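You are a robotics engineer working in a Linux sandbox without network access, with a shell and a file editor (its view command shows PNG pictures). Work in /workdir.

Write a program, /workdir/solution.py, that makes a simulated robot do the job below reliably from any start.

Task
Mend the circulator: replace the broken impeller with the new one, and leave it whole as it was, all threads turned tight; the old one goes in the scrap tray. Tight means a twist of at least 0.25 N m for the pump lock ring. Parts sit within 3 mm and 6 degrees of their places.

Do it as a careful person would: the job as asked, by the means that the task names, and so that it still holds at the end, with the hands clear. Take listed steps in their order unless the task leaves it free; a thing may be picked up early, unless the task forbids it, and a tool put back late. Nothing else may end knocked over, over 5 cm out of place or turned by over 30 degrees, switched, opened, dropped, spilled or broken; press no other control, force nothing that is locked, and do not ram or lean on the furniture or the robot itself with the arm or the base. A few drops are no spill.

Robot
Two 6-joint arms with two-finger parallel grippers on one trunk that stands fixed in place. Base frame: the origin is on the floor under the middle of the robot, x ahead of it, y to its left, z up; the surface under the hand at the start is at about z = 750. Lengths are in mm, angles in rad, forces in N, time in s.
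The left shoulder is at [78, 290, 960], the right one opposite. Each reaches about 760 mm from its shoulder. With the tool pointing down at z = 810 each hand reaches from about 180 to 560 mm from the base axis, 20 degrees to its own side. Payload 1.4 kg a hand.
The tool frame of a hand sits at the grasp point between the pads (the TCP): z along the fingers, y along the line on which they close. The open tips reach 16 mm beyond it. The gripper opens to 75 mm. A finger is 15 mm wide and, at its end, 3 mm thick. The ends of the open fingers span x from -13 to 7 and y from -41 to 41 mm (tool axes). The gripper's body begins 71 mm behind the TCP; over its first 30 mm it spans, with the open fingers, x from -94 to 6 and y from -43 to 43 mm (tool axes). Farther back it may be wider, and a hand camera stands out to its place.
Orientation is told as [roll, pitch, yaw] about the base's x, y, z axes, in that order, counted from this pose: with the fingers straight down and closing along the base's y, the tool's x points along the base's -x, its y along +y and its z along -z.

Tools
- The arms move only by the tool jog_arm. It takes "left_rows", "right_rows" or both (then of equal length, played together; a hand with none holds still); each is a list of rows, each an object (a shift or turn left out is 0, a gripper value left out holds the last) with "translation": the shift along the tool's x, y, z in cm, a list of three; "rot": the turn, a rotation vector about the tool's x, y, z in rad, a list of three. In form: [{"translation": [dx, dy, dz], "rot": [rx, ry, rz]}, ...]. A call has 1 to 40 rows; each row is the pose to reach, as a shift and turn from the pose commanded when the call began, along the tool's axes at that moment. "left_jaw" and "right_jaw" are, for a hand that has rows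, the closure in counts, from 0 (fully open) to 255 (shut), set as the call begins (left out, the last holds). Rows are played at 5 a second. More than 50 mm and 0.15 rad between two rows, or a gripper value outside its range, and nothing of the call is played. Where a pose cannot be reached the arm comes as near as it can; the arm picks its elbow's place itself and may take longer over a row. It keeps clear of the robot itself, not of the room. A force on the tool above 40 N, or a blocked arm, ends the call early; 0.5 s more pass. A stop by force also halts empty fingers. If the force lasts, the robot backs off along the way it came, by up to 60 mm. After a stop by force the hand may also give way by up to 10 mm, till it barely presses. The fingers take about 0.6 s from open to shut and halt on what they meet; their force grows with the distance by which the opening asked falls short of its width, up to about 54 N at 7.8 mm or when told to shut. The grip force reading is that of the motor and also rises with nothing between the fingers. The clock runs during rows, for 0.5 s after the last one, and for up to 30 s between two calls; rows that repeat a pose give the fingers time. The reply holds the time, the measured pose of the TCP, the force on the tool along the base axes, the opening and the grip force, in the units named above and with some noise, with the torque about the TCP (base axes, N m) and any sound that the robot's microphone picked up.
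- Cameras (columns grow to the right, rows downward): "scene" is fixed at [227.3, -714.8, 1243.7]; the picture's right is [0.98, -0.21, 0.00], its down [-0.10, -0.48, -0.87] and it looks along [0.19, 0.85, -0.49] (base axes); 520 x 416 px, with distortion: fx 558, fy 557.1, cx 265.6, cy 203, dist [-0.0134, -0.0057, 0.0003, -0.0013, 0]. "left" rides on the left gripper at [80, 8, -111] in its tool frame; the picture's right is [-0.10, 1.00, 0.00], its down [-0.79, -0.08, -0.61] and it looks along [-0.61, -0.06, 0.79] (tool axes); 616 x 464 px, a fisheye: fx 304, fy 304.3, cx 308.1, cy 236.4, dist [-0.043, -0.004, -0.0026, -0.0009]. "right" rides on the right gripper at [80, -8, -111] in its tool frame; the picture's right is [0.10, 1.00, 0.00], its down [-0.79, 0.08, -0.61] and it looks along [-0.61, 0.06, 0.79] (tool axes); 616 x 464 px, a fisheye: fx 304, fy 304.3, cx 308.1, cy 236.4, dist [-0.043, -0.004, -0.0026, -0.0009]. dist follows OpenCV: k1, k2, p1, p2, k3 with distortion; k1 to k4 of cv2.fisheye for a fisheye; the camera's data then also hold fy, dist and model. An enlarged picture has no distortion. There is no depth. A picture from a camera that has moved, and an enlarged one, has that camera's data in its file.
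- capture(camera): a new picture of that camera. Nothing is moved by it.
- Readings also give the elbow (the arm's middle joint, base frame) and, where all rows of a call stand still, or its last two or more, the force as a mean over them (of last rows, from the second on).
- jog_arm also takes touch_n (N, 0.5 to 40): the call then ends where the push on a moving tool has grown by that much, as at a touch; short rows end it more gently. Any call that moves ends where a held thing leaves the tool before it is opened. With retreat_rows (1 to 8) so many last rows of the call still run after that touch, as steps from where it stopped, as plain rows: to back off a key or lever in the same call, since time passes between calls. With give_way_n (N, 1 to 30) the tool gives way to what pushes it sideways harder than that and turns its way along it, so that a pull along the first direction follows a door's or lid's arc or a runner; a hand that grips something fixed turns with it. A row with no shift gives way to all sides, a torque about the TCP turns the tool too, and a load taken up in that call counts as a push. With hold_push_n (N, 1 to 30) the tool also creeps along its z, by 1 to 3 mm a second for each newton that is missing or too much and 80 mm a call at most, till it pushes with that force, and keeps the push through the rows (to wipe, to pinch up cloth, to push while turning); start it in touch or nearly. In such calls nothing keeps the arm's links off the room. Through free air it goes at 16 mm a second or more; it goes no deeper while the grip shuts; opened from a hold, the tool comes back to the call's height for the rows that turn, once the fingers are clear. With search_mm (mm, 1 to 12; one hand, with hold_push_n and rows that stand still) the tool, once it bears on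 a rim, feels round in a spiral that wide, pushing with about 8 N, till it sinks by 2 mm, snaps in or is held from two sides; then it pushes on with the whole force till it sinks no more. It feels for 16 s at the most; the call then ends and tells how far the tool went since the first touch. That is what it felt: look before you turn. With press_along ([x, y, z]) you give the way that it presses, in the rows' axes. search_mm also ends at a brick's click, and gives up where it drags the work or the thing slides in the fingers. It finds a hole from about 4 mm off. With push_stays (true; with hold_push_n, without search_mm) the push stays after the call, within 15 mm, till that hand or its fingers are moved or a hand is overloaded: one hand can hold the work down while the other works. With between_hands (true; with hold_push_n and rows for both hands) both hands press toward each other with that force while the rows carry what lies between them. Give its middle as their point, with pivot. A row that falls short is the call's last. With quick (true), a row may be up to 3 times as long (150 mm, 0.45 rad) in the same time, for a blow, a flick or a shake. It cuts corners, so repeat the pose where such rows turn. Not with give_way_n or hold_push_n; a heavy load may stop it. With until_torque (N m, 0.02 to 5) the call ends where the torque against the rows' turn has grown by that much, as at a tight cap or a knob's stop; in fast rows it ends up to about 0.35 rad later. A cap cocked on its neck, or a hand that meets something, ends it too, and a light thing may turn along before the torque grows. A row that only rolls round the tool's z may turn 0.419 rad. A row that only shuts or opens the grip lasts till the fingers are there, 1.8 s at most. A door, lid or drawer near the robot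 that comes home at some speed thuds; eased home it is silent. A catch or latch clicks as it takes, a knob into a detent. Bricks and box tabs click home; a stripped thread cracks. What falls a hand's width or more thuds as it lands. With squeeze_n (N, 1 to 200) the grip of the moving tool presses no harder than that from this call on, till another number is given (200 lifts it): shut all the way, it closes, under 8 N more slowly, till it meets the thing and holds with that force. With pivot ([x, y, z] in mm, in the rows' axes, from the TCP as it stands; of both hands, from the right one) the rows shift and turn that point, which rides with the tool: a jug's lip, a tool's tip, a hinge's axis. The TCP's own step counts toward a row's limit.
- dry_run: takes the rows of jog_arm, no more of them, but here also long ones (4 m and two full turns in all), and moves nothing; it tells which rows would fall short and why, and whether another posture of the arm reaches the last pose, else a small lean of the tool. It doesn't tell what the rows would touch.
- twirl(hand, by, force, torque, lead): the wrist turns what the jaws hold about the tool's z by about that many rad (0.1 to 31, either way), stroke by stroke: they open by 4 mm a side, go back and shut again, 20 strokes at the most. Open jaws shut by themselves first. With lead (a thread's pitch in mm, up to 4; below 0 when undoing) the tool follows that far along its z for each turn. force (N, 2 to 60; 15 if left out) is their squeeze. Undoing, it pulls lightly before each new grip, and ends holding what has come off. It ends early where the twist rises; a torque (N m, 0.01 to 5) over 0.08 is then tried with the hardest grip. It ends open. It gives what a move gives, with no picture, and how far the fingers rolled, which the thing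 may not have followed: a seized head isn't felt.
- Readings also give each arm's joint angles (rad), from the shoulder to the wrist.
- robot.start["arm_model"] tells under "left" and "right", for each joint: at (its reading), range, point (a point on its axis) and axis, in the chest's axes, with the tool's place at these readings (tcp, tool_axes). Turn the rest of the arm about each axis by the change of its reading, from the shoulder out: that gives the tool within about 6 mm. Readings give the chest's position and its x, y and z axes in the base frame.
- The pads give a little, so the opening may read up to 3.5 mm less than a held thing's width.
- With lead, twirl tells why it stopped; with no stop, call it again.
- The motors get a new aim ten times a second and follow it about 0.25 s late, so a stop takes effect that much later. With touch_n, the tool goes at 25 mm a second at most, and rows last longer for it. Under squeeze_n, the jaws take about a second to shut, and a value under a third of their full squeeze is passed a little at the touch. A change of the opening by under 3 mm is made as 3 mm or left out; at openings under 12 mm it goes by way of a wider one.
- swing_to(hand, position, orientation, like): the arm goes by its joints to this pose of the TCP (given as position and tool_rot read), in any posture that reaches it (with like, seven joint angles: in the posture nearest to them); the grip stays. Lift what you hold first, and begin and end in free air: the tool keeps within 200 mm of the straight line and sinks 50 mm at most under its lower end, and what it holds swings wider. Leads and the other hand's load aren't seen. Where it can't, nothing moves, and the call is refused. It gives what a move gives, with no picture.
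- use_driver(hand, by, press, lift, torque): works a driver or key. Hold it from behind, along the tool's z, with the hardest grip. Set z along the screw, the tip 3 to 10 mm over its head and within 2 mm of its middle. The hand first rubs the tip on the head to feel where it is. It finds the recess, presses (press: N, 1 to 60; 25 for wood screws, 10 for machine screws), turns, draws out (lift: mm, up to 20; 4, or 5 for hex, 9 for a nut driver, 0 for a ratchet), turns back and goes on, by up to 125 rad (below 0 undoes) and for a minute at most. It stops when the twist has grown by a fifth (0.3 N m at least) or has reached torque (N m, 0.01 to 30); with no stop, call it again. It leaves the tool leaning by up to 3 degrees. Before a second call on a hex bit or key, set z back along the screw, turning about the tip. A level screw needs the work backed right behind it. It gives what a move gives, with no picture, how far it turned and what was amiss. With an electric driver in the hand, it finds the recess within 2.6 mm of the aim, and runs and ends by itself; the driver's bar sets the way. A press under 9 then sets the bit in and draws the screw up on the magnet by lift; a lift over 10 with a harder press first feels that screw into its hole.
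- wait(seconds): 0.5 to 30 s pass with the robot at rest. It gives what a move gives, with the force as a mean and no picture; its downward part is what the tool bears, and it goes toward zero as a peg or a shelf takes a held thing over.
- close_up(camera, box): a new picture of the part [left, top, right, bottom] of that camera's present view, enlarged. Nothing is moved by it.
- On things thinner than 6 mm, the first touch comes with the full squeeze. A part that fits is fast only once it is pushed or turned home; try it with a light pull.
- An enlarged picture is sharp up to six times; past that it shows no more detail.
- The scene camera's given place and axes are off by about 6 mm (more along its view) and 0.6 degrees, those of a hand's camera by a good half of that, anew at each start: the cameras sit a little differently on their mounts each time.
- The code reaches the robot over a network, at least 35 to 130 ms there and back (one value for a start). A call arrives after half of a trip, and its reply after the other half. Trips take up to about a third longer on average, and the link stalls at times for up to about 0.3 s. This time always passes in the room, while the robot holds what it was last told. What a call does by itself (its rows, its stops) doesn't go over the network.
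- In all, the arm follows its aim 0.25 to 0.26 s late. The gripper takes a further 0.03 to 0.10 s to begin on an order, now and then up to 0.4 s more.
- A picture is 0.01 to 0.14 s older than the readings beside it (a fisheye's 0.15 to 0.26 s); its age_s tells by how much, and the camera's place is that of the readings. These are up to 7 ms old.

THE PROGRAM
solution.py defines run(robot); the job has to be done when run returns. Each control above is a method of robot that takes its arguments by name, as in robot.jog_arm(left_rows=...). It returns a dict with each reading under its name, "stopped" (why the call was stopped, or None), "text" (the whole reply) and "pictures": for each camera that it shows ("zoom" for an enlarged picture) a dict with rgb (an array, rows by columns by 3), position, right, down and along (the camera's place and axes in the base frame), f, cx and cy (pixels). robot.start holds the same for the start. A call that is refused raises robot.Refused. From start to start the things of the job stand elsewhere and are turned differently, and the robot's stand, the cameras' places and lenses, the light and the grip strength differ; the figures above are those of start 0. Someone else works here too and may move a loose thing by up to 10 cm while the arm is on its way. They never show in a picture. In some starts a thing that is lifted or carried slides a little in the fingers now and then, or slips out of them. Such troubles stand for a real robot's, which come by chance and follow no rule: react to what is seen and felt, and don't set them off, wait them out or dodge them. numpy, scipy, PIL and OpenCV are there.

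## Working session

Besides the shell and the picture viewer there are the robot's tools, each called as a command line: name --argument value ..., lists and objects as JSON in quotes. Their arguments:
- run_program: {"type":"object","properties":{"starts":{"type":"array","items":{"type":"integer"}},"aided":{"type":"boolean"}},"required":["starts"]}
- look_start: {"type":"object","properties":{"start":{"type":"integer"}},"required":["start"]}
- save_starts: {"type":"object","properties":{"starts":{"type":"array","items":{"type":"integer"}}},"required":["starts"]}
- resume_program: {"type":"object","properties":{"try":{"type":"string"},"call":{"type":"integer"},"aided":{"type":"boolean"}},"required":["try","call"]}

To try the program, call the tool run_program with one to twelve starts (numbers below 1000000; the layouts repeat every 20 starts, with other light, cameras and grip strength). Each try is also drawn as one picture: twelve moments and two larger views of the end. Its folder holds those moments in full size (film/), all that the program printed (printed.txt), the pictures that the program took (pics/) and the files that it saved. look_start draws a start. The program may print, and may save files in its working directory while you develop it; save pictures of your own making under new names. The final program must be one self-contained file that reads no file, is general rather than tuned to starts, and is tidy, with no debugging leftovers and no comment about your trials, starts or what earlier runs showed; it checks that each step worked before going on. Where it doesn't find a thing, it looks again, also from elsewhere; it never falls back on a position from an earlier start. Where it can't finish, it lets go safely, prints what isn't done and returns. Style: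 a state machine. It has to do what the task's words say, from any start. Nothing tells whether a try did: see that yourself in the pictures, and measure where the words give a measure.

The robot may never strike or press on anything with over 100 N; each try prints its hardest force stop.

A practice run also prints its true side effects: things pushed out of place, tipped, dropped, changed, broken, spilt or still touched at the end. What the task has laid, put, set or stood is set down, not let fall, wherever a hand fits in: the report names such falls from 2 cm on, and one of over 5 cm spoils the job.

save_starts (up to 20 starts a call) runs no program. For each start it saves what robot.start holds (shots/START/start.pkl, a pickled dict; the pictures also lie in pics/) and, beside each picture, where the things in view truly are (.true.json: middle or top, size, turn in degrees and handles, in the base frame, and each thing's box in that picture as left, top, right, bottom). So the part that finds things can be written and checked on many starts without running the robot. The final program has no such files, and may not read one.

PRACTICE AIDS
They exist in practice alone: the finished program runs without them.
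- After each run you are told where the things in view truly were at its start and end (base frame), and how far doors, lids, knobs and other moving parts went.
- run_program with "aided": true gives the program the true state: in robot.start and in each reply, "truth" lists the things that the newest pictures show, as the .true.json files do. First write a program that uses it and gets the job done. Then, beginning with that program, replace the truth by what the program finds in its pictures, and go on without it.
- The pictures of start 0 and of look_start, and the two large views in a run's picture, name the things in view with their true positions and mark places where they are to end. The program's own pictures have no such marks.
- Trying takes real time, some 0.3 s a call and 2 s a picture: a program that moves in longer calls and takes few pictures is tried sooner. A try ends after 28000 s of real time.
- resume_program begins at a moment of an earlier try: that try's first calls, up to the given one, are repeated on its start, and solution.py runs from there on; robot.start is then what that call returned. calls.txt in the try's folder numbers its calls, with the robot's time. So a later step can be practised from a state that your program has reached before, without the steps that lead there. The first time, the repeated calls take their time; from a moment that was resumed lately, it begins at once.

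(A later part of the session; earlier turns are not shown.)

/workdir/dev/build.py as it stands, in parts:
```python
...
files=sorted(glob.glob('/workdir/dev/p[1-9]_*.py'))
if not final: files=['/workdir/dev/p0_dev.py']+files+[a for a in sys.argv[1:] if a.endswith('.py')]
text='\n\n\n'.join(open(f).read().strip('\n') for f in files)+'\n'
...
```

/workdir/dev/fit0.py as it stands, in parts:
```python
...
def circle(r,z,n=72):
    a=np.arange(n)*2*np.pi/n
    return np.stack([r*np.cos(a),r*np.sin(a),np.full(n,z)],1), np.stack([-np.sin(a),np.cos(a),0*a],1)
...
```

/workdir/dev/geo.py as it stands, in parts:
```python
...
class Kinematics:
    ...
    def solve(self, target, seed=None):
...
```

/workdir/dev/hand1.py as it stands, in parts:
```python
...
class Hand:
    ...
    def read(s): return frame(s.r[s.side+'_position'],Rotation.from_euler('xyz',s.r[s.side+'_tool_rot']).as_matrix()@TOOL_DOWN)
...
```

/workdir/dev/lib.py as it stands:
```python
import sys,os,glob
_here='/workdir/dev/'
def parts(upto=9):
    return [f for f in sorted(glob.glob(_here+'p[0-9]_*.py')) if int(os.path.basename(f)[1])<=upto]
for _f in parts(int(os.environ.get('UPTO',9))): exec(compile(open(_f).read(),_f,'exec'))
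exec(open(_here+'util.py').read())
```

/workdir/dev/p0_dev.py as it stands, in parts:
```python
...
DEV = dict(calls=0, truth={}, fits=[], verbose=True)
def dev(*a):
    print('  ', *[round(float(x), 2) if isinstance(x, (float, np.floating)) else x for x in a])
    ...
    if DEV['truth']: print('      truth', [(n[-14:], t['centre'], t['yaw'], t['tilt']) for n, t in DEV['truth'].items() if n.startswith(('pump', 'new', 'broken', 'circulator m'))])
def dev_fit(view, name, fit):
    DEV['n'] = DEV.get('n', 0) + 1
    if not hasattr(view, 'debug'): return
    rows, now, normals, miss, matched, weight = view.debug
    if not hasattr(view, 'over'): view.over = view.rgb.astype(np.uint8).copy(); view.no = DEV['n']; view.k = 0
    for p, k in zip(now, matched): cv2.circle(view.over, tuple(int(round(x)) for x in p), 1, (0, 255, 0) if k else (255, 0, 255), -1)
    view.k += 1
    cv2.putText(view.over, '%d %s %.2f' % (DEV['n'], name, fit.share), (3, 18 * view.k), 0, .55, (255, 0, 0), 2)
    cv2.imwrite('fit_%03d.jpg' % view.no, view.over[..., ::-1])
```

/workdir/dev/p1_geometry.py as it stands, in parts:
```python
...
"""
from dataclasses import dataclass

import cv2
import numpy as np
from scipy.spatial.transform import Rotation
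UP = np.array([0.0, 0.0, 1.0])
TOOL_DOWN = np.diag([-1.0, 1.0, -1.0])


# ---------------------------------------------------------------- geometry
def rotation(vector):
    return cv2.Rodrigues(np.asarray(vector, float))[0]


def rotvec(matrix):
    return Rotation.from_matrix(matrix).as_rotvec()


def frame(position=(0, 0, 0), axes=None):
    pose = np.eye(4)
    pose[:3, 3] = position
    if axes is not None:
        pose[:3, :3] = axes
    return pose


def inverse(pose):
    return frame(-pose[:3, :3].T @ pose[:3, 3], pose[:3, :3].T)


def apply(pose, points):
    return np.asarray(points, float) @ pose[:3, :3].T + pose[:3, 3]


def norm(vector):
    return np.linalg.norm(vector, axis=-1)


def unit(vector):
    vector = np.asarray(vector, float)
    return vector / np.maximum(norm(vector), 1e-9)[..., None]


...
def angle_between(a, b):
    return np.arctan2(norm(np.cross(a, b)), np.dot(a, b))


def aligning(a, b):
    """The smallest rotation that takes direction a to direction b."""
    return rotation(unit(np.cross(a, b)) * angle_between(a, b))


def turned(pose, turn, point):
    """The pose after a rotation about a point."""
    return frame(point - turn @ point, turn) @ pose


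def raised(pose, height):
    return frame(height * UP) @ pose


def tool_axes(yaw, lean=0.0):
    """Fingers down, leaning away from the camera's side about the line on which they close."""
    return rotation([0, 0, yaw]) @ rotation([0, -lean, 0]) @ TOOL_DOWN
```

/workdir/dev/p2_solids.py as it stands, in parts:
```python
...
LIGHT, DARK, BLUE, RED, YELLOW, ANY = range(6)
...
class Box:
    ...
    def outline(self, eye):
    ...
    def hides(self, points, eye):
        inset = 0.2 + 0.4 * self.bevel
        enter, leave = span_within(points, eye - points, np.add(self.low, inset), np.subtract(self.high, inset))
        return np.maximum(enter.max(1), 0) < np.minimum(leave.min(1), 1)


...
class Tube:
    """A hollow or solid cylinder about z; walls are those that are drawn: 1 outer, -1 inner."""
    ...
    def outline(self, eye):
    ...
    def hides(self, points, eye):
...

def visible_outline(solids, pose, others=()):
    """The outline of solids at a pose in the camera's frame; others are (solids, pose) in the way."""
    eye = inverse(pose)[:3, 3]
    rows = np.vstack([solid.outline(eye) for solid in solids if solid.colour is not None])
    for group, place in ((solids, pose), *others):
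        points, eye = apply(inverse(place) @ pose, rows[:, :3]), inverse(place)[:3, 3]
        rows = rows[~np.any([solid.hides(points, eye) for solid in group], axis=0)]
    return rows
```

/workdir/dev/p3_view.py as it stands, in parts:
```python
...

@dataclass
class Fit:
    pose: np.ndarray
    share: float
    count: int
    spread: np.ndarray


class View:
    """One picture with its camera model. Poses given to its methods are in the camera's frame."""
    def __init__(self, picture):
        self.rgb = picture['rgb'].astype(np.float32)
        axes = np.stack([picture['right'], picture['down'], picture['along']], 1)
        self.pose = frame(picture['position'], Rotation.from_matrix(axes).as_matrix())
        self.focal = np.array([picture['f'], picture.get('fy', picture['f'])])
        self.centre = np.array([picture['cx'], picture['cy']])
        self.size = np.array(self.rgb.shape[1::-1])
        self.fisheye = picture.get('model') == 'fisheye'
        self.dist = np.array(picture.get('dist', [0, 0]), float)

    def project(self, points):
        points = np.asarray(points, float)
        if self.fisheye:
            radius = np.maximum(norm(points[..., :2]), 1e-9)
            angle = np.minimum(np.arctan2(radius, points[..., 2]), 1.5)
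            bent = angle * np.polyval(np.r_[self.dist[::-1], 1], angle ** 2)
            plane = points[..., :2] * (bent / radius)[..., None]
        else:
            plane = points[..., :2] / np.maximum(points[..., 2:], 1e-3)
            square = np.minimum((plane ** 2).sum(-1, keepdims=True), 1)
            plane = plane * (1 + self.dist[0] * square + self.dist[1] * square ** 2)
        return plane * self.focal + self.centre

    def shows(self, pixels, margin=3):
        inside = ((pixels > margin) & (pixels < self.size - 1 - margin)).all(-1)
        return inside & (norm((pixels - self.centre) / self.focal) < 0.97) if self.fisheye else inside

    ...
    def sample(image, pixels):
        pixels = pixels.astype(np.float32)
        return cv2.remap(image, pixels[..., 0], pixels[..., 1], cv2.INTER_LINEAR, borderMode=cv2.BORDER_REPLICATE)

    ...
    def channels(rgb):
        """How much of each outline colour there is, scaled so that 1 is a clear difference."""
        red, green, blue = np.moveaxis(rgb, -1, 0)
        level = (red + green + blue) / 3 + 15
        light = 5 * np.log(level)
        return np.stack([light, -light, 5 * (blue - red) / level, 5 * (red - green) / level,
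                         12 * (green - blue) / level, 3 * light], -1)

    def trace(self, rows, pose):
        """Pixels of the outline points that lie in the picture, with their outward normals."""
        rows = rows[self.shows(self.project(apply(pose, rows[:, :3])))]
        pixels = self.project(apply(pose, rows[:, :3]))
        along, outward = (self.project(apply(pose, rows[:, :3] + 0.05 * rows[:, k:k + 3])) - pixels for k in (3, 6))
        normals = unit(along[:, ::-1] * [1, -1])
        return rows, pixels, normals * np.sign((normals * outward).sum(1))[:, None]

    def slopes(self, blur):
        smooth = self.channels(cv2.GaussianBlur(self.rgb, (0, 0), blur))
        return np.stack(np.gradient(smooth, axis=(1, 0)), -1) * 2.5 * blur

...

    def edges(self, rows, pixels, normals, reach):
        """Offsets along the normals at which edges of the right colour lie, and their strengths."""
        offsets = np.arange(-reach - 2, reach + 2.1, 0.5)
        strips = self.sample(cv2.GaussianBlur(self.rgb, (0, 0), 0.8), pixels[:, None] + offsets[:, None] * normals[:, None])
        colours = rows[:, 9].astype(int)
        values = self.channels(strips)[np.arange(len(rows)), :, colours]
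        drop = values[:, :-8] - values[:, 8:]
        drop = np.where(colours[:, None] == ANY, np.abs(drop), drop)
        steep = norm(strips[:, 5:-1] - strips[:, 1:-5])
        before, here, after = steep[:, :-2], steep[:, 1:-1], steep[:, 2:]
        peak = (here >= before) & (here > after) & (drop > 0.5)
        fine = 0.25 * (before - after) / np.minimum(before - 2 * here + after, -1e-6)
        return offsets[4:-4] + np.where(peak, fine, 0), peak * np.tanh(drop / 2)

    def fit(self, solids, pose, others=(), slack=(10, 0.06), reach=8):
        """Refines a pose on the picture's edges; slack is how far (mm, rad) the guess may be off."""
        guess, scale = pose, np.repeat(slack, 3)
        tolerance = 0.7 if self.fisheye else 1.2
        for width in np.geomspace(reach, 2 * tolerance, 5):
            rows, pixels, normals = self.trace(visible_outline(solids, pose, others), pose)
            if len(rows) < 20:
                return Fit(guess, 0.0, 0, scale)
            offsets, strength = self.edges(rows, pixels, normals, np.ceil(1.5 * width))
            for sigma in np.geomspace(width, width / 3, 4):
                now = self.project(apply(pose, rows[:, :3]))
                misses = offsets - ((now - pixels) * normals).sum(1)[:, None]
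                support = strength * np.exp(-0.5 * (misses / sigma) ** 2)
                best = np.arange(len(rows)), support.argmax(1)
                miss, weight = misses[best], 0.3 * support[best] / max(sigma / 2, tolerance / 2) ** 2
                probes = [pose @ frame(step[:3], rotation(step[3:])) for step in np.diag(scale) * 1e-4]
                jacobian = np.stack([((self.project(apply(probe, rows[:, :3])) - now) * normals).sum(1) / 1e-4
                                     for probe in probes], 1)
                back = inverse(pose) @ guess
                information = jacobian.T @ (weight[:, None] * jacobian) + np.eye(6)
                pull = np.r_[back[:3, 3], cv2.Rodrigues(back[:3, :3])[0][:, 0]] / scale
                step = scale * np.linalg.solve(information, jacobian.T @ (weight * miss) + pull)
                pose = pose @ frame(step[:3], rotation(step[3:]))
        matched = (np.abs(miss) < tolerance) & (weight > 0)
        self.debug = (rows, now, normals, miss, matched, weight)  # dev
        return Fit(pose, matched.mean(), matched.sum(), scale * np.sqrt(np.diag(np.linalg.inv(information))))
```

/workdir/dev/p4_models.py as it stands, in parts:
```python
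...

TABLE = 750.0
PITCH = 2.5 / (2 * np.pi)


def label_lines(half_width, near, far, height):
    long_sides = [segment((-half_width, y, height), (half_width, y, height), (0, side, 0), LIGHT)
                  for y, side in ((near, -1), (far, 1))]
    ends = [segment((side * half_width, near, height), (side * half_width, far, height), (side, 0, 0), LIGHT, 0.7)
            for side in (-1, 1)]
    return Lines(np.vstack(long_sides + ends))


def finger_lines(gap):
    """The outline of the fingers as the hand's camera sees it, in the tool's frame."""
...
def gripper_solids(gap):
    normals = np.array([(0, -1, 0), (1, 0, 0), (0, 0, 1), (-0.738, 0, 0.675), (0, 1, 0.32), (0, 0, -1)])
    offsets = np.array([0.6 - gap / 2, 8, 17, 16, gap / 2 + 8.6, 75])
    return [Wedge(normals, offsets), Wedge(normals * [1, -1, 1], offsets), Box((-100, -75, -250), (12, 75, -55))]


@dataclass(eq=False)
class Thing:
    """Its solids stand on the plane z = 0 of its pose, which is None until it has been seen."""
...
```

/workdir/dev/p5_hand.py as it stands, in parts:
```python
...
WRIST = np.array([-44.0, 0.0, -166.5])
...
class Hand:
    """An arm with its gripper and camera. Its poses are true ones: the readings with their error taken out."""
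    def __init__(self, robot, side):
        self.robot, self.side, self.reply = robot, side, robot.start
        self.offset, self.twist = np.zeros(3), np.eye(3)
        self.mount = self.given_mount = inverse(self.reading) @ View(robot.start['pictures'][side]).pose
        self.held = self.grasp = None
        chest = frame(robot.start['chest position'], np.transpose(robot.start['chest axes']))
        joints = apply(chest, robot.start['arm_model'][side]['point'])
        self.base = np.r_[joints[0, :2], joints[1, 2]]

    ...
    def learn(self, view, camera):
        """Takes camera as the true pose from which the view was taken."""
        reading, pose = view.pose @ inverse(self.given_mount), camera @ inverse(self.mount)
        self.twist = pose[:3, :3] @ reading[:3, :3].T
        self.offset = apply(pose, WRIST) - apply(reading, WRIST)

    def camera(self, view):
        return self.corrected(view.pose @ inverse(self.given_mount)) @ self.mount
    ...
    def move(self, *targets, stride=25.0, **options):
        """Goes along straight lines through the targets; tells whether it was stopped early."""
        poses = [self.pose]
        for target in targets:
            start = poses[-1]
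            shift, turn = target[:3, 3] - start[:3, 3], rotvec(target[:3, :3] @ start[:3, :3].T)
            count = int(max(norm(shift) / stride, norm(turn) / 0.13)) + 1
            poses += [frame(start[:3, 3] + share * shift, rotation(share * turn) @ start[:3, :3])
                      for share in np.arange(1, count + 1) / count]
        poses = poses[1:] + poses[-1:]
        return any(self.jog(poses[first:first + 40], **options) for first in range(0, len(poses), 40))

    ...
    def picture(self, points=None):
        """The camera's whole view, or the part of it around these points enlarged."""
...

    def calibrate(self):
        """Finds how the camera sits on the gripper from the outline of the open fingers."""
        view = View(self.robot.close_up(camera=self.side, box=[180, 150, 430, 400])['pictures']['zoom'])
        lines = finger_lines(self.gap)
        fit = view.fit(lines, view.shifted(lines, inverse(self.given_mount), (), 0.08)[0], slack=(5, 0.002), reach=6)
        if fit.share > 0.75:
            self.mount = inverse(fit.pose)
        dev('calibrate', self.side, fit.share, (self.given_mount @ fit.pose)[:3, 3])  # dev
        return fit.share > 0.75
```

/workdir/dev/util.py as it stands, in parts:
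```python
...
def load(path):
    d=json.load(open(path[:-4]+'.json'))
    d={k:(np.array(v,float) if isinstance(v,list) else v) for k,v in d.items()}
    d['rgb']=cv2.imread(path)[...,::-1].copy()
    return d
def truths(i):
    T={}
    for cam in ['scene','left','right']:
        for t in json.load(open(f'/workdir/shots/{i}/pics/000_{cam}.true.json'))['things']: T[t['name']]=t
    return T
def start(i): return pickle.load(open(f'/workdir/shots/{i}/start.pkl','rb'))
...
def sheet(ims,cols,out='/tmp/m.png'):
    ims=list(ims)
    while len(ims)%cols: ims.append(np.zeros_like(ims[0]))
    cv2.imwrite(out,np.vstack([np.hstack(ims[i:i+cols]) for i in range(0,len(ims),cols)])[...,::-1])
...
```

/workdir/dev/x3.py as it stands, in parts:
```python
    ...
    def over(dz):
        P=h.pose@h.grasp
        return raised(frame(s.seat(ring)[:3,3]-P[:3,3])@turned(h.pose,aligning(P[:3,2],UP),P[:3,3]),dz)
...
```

View /tmp/m.png

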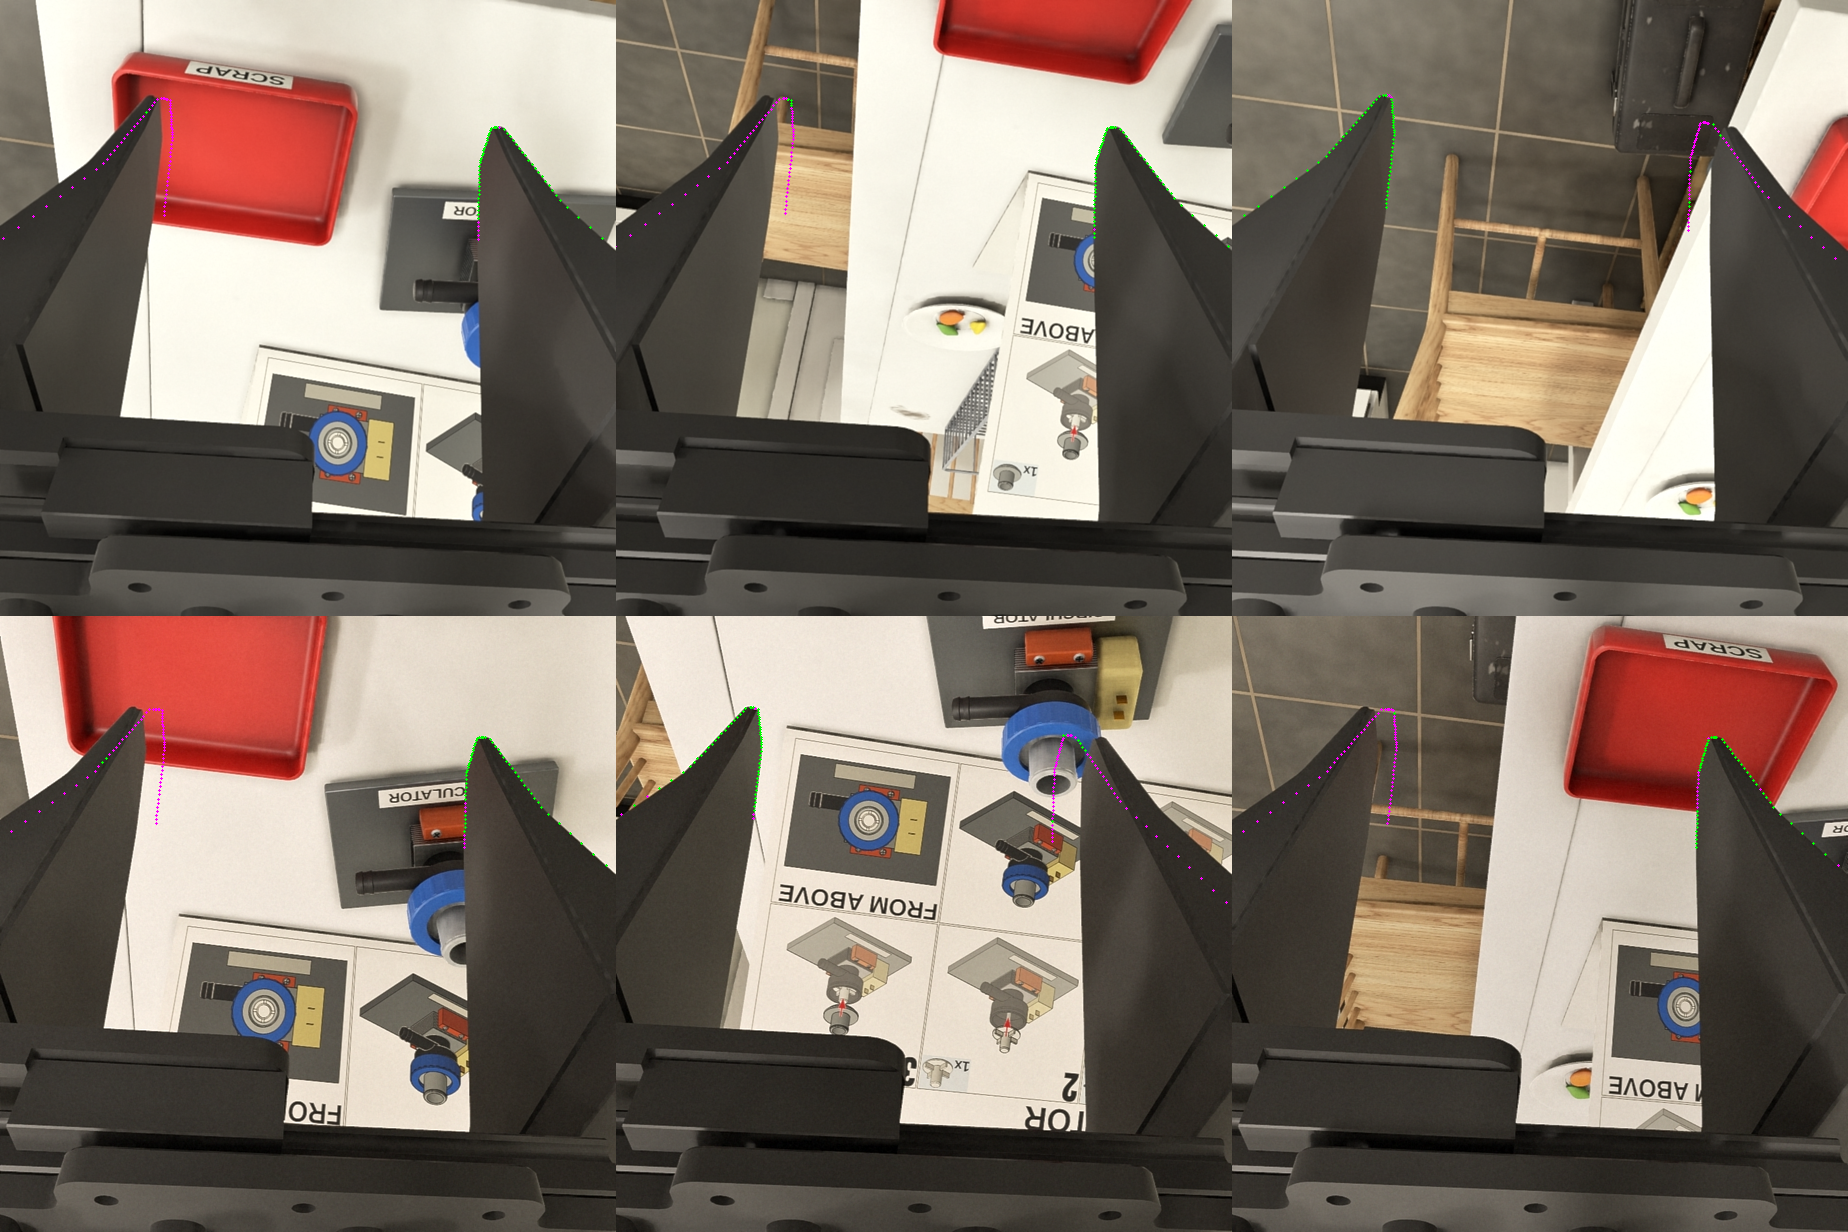

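```bash
cd /workdir; python3 - <<'EOF'
s=open('dev/p2_solids.py').read()
s=s[:s.index('def visible_outline')]+'''def hidden(points, groups):
    """Which points, in the camera's frame, lie behind the groups, each a list of solids with its pose."""
    behind = np.zeros(len(points), bool)
    for solids, pose in groups:
        local, eye = apply(inverse(pose), points), inverse(pose)[:3, 3]
        behind |= np.any([solid.hides(local, eye) for solid in solids], axis=0)
    return behind


def visible_outline(solids, pose, others):
    """The outline of solids at a pose in the camera's frame, less what they or the others hide."""
    eye = inverse(pose)[:3, 3]
    rows = np.vstack([solid.outline(eye) for solid in solids if solid.colour is not None])
    return rows[~hidden(apply(pose, rows[:, :3]), [(solids, pose), *others])]
'''
open('dev/p2_solids.py','w').write(s)

s=open('dev/p3_view.py').read()
s=s.replace('''@dataclass
class Fit:
    pose: np.ndarray
    share: float
    count: int
    spread: np.ndarray
''','''TABLE = 750.0
CELL = 4.0
GRID = np.moveaxis(np.mgrid[140:680:CELL, -420:460:CELL, 0:1], 0, -1)[:, :, 0]


@dataclass
class Fit:
    """A pose with the share and the number of outline points that the picture bears out."""
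    pose: np.ndarray
    share: float
    count: int
''')
s=s.replace('''        self.dist = np.array(picture.get('dist', [0, 0]), float)
''','''        self.dist = np.array(picture.get('dist', [0]), float)
        self.slopes = {}
''')
a=s.index("        else:\n            plane = points[..., :2] / np.maximum");b=s.index("        return plane * self.focal + self.centre")
s=s[:a]+"        else:\n            plane = points[..., :2] / np.maximum(points[..., 2:], 1e-3)\n"+s[b:]
a=s.index("    def slopes(self, blur):");b=s.index("    def edges(")
s=s[:a]+'''    def from_above(self, camera, height):
        """The colours on the grid at this height, and which of its cells are in the picture."""
        pixels = self.project(apply(inverse(camera), GRID + height * UP))
        return self.channels(self.sample(cv2.GaussianBlur(self.rgb, (0, 0), 1.2), pixels)), self.shows(pixels)

    def agreement(self, rows, pixels, normals, blur):
        """Mean support, from 0 to 1, of the picture for outline points at these pixels."""
        if blur not in self.slopes:
            smooth = self.channels(cv2.GaussianBlur(self.rgb, (0, 0), blur))
            self.slopes[blur] = np.stack(np.gradient(smooth, axis=(1, 0)), -1) * 2.5 * blur
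        column, row = np.moveaxis(np.clip(np.round(pixels), 0, self.size - 1).astype(int), -1, 0)
        colours = rows[:, 9].astype(int)
        slope = self.slopes[blur][row, column, colours]
        drop = -(slope * normals).sum(-1)
        drop = np.where(colours == ANY, np.abs(drop), np.maximum(drop, 0))
        return ((drop / np.hypot(norm(slope), 0.6)) ** 3).mean(-1)

    def shifted(self, solids, pose, others, reach):
        """Slides the outline across the line of sight by up to reach and returns the best score and pose."""
        rows, pixels, normals = self.trace(visible_outline(solids, pose, others), pose)
        if len(rows) < 20:
            return 0.0, pose
        middle = apply(pose, rows[:, :3].mean(0))
        across = unit(np.cross(np.eye(3)[:2], middle))
        gain = (self.project(middle + 0.1 * across) - self.project(middle)).T / 0.1
        span = reach * norm(gain).max()
        step = max(1.5, np.round(span / 16))
        steps = np.arange(-(span // step) - 1, span // step + 2) * step
        shifts = np.stack(np.meshgrid(steps, steps), -1).reshape(-1, 1, 2)
        pick = slice(None, None, max(1, len(rows) // 120))
        scores = self.agreement(rows[pick], pixels[pick] + shifts, normals[pick], step)
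        moved = middle + np.linalg.solve(gain, shifts[scores.argmax(), 0]) @ across
        return scores.max(), frame(unit(moved) * norm(middle) - middle) @ pose

'''+s[b:]
s=s.replace("return Fit(guess, 0.0, 0, scale)","return Fit(guess, 0.0, 0)")
s=s.replace("return Fit(pose, matched.mean(), matched.sum(), scale * np.sqrt(np.diag(np.linalg.inv(information))))","return Fit(pose, matched.mean(), matched.sum())")
s=s.replace("def fit(self, solids, pose, others=(), slack=(10, 0.06), reach=8):","def fit(self, solids, pose, others, slack, reach=8):")
open('dev/p3_view.py','w').write(s)

s=open('dev/p4_models.py').read()
s=s.replace("TABLE = 750.0\nPITCH = 2.5 / (2 * np.pi)\n","PITCH = 2.5 / (2 * np.pi)\nPAD = np.array([-1.0, 0.0, 10.0])\n")
s=s[:s.index("@dataclass(eq=False)\nclass Thing")]+'''def standing(position, axis=UP):
    return frame(position, aligning(UP, axis))


@dataclass(eq=False)
class Thing:
    """Its solids stand on the plane z = 0 of its pose, which is None until it has been seen.

    The beacon is a patch by which to spot it: its colour, its place on the thing and its radius.
    """
    name: str
    solids: list
    size: tuple
    beacon: tuple
    pose: np.ndarray = None

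    def corners(self):
        return apply(self.pose, np.mgrid[-0.5:1, -0.5:1, 0:2].reshape(3, -1).T * self.size)


@dataclass(eq=False)
class Part(Thing):
    """A round part of the pump.

    seat and entry are its foot's heights over the table when it is home and when it first meets the pump;
    hold is the height over its foot at which the pads take it, width the gap that they then read.
    """
    seat: float = 0.0
    entry: float = 0.0
    hold: float = 0.0
    width: float = 0.0
    opening: float = 0.0

    def grasp(self, lean):
        """Its pose in the frame of a tool that holds it with this lean."""
        return frame(PAD) @ inverse(frame(self.hold * UP, tool_axes(0, lean)))


def make_pump():
    solids = [Box((-75, -55, 2.5), (75, 55, 12.1), DARK, 1), label_lines(40.2, -51.6, -37.4, 12.1),
              Box((-26, -34.1, 12), (14.1, -24, 34), RED, 1.6), Box((-26, 24, 12), (14.1, 34.1, 34), RED, 1.6),
              Box((-55.2, -27, 12), (-29.3, 27, 45.8), YELLOW, 3.8), Box((-32, -25, 12), (22, 25, 36)),
              Box((20, -20, 56), (66, -2, 72)), Tube(0, 17, 36, 58), Tube(0, 25.5, 57, 62),
              Tube(21.5, 25.5, 57, 80), Tube(21.5, 26.45, 70, 77.3, DARK)]
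    return Thing('pump', solids, (150, 110, 84), (YELLOW, (-42, 0, 38), 18))


def make_tray():
    return Thing('scrap tray', [Box((-69, -54, 0), (69, 54, 28), RED, 2)], (140, 110, 28), (RED, (0, 0, 16), 55))


def make_ring():
    solids = [Tube(27, 30, 0, 15.2, BLUE), Tube(20, 28, 13.1, 16.4, BLUE, (-1,))]
    return Part('lock ring', solids, (60, 60, 16.4), (BLUE, (0, 0, 12), 35),
                seat=70.5, entry=83, hold=10.5, width=58.4, opening=75)


def make_cover():
    solids = [Tube(10, 21, 0, 6), Tube(10, 25.9, 5.9, 8.9, ANY), Tube(10, 13.6, 8, 34),
              Tube(9.9, 12, 0, 34, LIGHT, (-1,), True)]
    return Part('cover', solids, (52, 52, 34), (DARK, (0, 0, 20), 22),
                seat=74, entry=80, hold=22, width=26, opening=50)


def make_impeller(name, colour, beacon):
    solids = [Tube(0, 19.6, 0, 1.5, colour), Tube(0, 7.1, 1.5, 25.3, colour)]
    return Part(name, solids, (39, 39, 28), (beacon, (0, 0, 6), 18),
                seat=64, entry=84, hold=21, width=12.8, opening=27)
'''
open('dev/p4_models.py','w').write(s)

s=open('dev/p5_hand.py').read()
a=s.index("    def calibrate(self):")
s=s[:a]+'''    def calibrate(self, view):
        """Finds how the camera sits on the gripper from the outline of the open fingers."""
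        lines = finger_lines(self.gap)
        guesses = [frame((0, 0, depth)) @ inverse(self.given_mount) for depth in range(-12, 13, 3)]
        _, guess = max((view.shifted(lines, guess, (), 14) for guess in guesses), key=first)
        fit = view.fit(lines, guess, (), (5, 0.002), 4)
        if fit.share > 0.7:
            self.mount = inverse(fit.pose)
        dev('calibrate', self.side, fit.share, (self.given_mount @ fit.pose)[:3, 3])  # dev
        return fit.share > 0.7
'''
s=s.replace("for first in range(0, len(poses), 40))","for row in range(0, len(poses), 40))").replace("poses[first:first + 40]","poses[row:row + 40]")
open('dev/p5_hand.py','w').write(s)
s=open('dev/p1_geometry.py').read()
s=s.replace("from dataclasses import dataclass\n","from dataclasses import dataclass\nfrom enum import Enum\nfrom operator import itemgetter\n").replace("TOOL_DOWN = np.diag([-1.0, 1.0, -1.0])\n","TOOL_DOWN = np.diag([-1.0, 1.0, -1.0])\nfirst = itemgetter(0)\n")
open('dev/p1_geometry.py','w').write(s)
EOF
cat > dev/p6_bench.py <<'EOF'
# ---------------------------------------------------------------- what is known of the bench

class Bench:
    """Keeps track of the things on the table, by the hands' pictures. The pump anchors all poses."""

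    def __init__(self):
        self.pump, self.tray = make_pump(), make_tray()
        self.ring, self.cover = make_ring(), make_cover()
        self.old = make_impeller('old impeller', ANY, YELLOW)
        self.new = make_impeller('new impeller', LIGHT, LIGHT)
        self.things = [self.pump, self.tray, self.ring, self.cover, self.old, self.new]
        self.fitted = [self.old, self.cover, self.ring]
        self.bare = np.zeros(GRID.shape[:2], bool)

    def seat(self, part, height=0.0):
        return frame(self.pump.pose[:3, 3] + (part.seat + height) * UP)

    def astray(self, part):
        """How far the part is from its seat: sideways, upward and in tilt."""
        miss = part.pose[:3, 3] - self.seat(part)[:3, 3]
        return norm(miss[:2]), miss[2], angle_between(part.pose[:3, 2], UP)

    def on_pump(self, part, pump):
        """Where a fitted part is if the pump has this pose."""
        return raised(pump, part.seat) if part.pose is None else pump @ inverse(self.pump.pose) @ part.pose

    def screens(self, hand, view, thing=None, pose=None):
        """What may hide a thing at this pose: solids with their poses, all in the camera's frame."""
        to_camera = inverse(hand.camera(view))
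        groups = [(gripper_solids(hand.gap), inverse(hand.mount))]
        for other in self.things:
            if other is thing or other is self.tray:
                continue
            if other is hand.held:
                groups.append((other.solids, inverse(hand.mount) @ hand.grasp))
            elif other in self.fitted and thing is self.pump:
                groups.append((other.solids, pose @ self.on_pump(other, np.eye(4))))
            elif other.pose is not None:
                groups.append((other.solids, to_camera @ other.pose))
        return groups

    def match(self, hand, view, thing, guesses, reach, slack):
        """The best fit of a thing near the guesses, which are poses in the camera's frame."""
        def screens(pose):
            return self.screens(hand, view, thing, pose)

        def refined(pose):
            fit = view.fit(thing.solids, pose, screens(pose), slack)
            return fit.share * min(fit.count / 40, 1), fit

        ranked = sorted((view.shifted(thing.solids, guess, screens(guess), reach) for guess in guesses), key=first)
        fit = max((refined(pose) for _, pose in ranked[-4:]), key=first, default=(0, None))[1]
        dev_fit(view, thing, fit)  # dev
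        return fit if fit and fit.share > 0.62 and fit.count > 25 else None

    def note(self, hand, view, thing, fit):
        pose = hand.camera(view) @ fit.pose
        if thing is self.pump:
            self.anchor(hand, view, pose)
        elif thing is self.tray:
            thing.pose = pose
        else:
            thing.pose = standing(pose[:3, 3], pose[:3, 2])
            if thing is hand.held:
                hand.grasp = hand.mount @ fit.pose

    def anchor(self, hand, view, seen):
        """Corrects the hand's readings by where the pump is seen, unless it is the pump that has moved."""
        camera, pump = hand.camera(view), self.pump
        level = turned(seen, aligning(seen[:3, 2], UP), apply(camera @ inverse(hand.mount), WRIST))
        level[2, 3] = TABLE
        if pump.pose is None or hand.anchored and norm(apply(level @ inverse(pump.pose), pump.corners())
                                                      - pump.corners()).max() > 15:
            dev('pump placed', level[:3, 3], np.degrees(rotvec(level[:3, :3])))  # dev
            for part in self.fitted:
                pose = self.on_pump(part, level)
                part.pose = standing(pose[:3, 3], pose[:3, 2])
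            pump.pose = level
        hand.learn(view, pump.pose @ inverse(seen) @ camera)

    def track(self, hand, view, thing):
        """Looks for a thing where it is expected; tells whether it is there."""
        if thing is hand.held:
            guess = inverse(hand.mount) @ hand.grasp
        else:
            guess = inverse(hand.camera(view)) @ thing.pose
        for reach in (5, 20):
            fit = self.match(hand, view, thing, [guess], reach, (reach, 0.06))
            if fit:
                self.note(hand, view, thing, fit)
                return True
        return False

    def spot(self, hand, view, thing):
        """Looks for a thing all over the table; tells whether it was found."""
        camera = hand.camera(view)
        colour, patch, radius = thing.beacon
        tones, shown = view.from_above(camera, TABLE + patch[2])
        tone = tones[..., colour]
        blobs = cv2.GaussianBlur(tone, (0, 0), 0.5 * radius / CELL) - cv2.GaussianBlur(tone, (0, 0), radius / CELL)
        peaks = shown & (blobs == cv2.dilate(blobs, np.ones((9, 9))))
        places = GRID[peaks][np.argsort(-blobs[peaks])] + (TABLE + patch[2]) * UP
        if isinstance(thing, Part):
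            places, yaws = places[:25], [0.0]
        else:
            places, yaws = places[:5], np.arange(0, 2 * np.pi, np.pi / 14)
        guesses = [inverse(camera) @ frame(place, rotation(yaw * UP)) @ frame(-np.array(patch))
                   for place in places for yaw in yaws]
        fit = self.match(hand, view, thing, guesses, 14, (10, 0.05) if hand.anchored else (30, 0.1))
        if fit:
            self.note(hand, view, thing, fit)
        return bool(fit)

    def map_table(self, hand, view):
        """Notes which cells of the grid show nothing but the table's top."""
        camera = hand.camera(view)
        tones, shown = view.from_above(camera, TABLE)
        points = apply(inverse(camera), GRID.reshape(-1, 3) + TABLE * UP)
        seen = shown & ~hidden(points, self.screens(hand, view)).reshape(shown.shape)
        seen = cv2.erode(seen.astype(np.uint8), np.ones((5, 5))) > 0
        if seen.sum() < 200:
            return
        light = tones[..., LIGHT]
        table = np.median(tones[seen & (light >= np.percentile(light[seen], 70))], axis=0)
        change = tones - table
        smooth = np.hypot(*np.gradient(light)) < 0.3
        plain = smooth & (change[..., LIGHT] > -3.5) & (np.abs(change[..., [BLUE, RED]]).max(-1) < 0.6)
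        self.bare = np.where(seen, plain, self.bare)

    def room(self, part):
        """For each cell, how far the bare table reaches around it, leaving out the part itself."""
        _, labels = cv2.connectedComponents(self.bare.astype(np.uint8), connectivity=4)
        beside_pump = self.bare & (norm(GRID[..., :2] - self.pump.pose[:2, 3]) < 130)
        room = CELL * cv2.distanceTransform(np.pad(np.isin(labels, labels[beside_pump]), 1).astype(np.uint8),
                                            cv2.DIST_L2, 5)[1:-1, 1:-1]
        for other in (self.ring, self.cover, self.old, self.new):
            if other is not part and other.pose is not None:
                room = np.minimum(room, norm(GRID[..., :2] - other.pose[:2, 3]) - other.size[0] / 2)
        return room
EOF
python3 - <<'EOF'
s=open('/workdir/dev/p5_hand.py').read()
s=s.replace("        self.held = self.grasp = None\n","        self.held = self.grasp = None\n        self.anchored = False\n")
s=s.replace("        self.offset = apply(pose, WRIST) - apply(reading, WRIST)\n","        self.offset = apply(pose, WRIST) - apply(reading, WRIST)\n        self.anchored = True\n")
open('/workdir/dev/p5_hand.py','w').write(s)
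s=open('/workdir/dev/p0_dev.py').read()
s=s[:s.index('def dev_fit')]+'''def dev_fit(view, thing, fit):
    DEV['n'] = DEV.get('n', 0) + 1
    if fit is None or not hasattr(fit, 'debug'): dev('fit', DEV['n'], thing.name, 'none'); return
    rows, now, normals, miss, matched, weight = fit.debug
    if not hasattr(view, 'over'): view.over = view.rgb.astype(np.uint8).copy(); view.no = DEV['n']; view.k = 0
    for p, k in zip(now, matched): cv2.circle(view.over, tuple(int(round(x)) for x in p), 0 if view.fisheye else 1, (0, 255, 0) if k else (255, 0, 255), -1)
    view.k += 1
    cv2.putText(view.over, '%d %s %.2f' % (DEV['n'], thing.name, fit.share), (3, 18 * view.k), 0, .55, (255, 0, 0), 2)
    if DEV.get('save', True): cv2.imwrite('fit_%03d.jpg' % view.no, view.over[..., ::-1])
    dev('fit', DEV['n'], thing.name, fit.share, fit.count)
'''
open('/workdir/dev/p0_dev.py','w').write(s)
s=open('/workdir/dev/p3_view.py').read()
s=s.replace("        self.debug = (rows, now, normals, miss, matched, weight)  # dev\n","        fit = Fit(pose, matched.mean(), matched.sum()); fit.debug = (rows, now, normals, miss, matched, weight); return fit  # dev\n")
open('/workdir/dev/p3_view.py','w').write(s)
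s=open('/workdir/dev/lib.py').read()
s=s.replace("for _f in parts","for _f in parts")
EOF
cat > /tmp/t4.py <<'EOF'
exec(open('/workdir/dev/lib.py').read())
import time,types
DEV['save']=False
ims=[];maps=[]
for st in [int(a) for a in sys.argv[1:]]:
    robot=types.SimpleNamespace(start=start(st));B=Bench();T=truths(st);print('== start',st,[ (n,T[n]['centre'],T[n]['yaw']) for n in ('circulator motor','scrap tray','new impeller')])
    for side,n in (('left','003'),('right','011')):
        h=Hand(robot,side);v=View(load(f'/workdir/runs/015_start{st}/pics/{n}_{side}.png'));t0=time.time()
        h.calibrate(v)
        ok=B.spot(h,v,B.pump)
        if not ok: print('NO PUMP');ims.append(v.over);continue
        for t in (B.tray,B.new):
            if t.pose is None and B.spot(h,v,t): print('   found',t.name,t.pose[:3,3],np.degrees(rotvec(t.pose[:3,:3])))
        B.map_table(h,View(robot.start['pictures'][side]));B.map_table(h,v)
        print('   time %.1f'%(time.time()-t0),h.offset,np.degrees(rotvec(h.twist)));ims.append(v.over)
    r=B.room(B.ring);im=np.dstack([B.bare*120,B.bare*120+(r>45)*135,B.bare*120]).astype(np.uint8)
    ims.append(cv2.resize(im[::-1,::-1],(616,464),interpolation=cv2.INTER_NEAREST))
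sheet(ims,3,'/tmp/m.png')
EOF
python3 /tmp/t4.py 0 1 9 19
```

```text
== start 0 [('circulator motor', [446.0, -18.0, 792.0], -93.0), ('scrap tray', [438.0, -187.0, 764.0], -84.0), ('new impeller', [429.0, 208.0, 772.0], 146.0)]
   calibrate left 0.95 [ 0.2  -5.89 -0.26]
   fit 1 pump 0.62 310
NO PUMP
   calibrate right 0.88 [ 1.36 -0.26  0.35]
   fit 2 pump 0.93 354
   pump placed [456.4  -24.98 750.  ] [  0.    -0.   -94.39]
   fit 3 scrap tray 0.75 196
   found scrap tray [ 443.15 -193.69  753.18] [ 0.25  1.62 94.32]
   fit 4 new impeller 0.59 78
   time 5.6 [0.   0.   1.95] [-0.83 -0.9   0.  ]
== start 1 [('circulator motor', [476.0, 117.0, 792.0], -82.0), ('scrap tray', [416.0, -70.0, 764.0], -90.0), ('new impeller', [459.0, 281.0, 772.0], 75.0)]
   calibrate left 0.92 [-2.14  1.13 -0.05]
   fit 5 pump 0.72 340
   pump placed [476.7  105.44 750.  ] [ -0.     0.   -84.78]
   fit 6 scrap tray 0.79 206
   found scrap tray [414.01 -85.22 744.57] [-0.3  -1.25 88.32]
   fit 7 new impeller 0.67 88
   found new impeller [465.   270.49 762.29] [ 0.52 -1.31  0.  ]
   time 5.8 [-0.    0.    2.02] [-0.35  0.63 -0.  ]
   calibrate right 0.96 [ 8.61  1.39 -5.22]
   fit 8 pump 0.76 321
   time 3.4 [-11.09   1.67  -1.1 ] [-2.93  0.57  0.25]
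== start 9 [('circulator motor', [477.0, -56.0, 792.0], -75.0), ('scrap tray', [373.0, -228.0, 764.0], -90.0), ('new impeller', [421.0, 129.0, 772.0], -90.0)]
   calibrate left 0.85 [ 2.74  0.89 -1.03]
   fit 9 pump 0.86 394
   pump placed [492.95 -49.84 750.  ] [  0.    -0.   -74.19]
   fit 10 scrap tray 0.9 236
   found scrap tray [ 394.9  -229.35  745.88] [-0.76 -0.78 90.99]
   fit 11 new impeller 0.73 96
   found new impeller [435.45 134.53 757.55] [0.39 0.26 0.  ]
   time 6.0 [ 0.   -0.    3.37] [-0.44 -2.89 -0.  ]
   calibrate right 0.88 [ 9.91 -2.52 -5.01]
   fit 12 pump 0.87 376
   time 3.8 [15.25  4.04 -0.64] [-1.58  0.3   3.17]
== start 19 [('circulator motor', [419.0, -45.0, 792.0], -64.0), ('scrap tray', [459.0, -229.0, 764.0], -96.0), ('new impeller', [469.0, 102.0, 772.0], 84.0)]
   calibrate left 0.96 [ 4.72  0.89 -3.76]
   fit 13 pump 0.91 436
   pump placed [441.91 -42.89 750.  ] [ -0.     0.   -63.49]
   fit 14 scrap tray 0.84 205
   found scrap tray [ 493.74 -236.6   741.9 ] [  1.15  -1.33 -95.21]
   fit 15 new impeller 0.7 92
   found new impeller [488.77 105.03 760.67] [0.75 0.74 0.  ]
   time 5.9 [-0.    0.    5.75] [-5.42 -3.26 -0.  ]
   calibrate right 0.95 [ 1.59 -3.77 -2.74]
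   fit 16 pump 0.98 386
   time 3.6 [15.68  0.63  0.87] [-0.15 -1.36  1.91]
```

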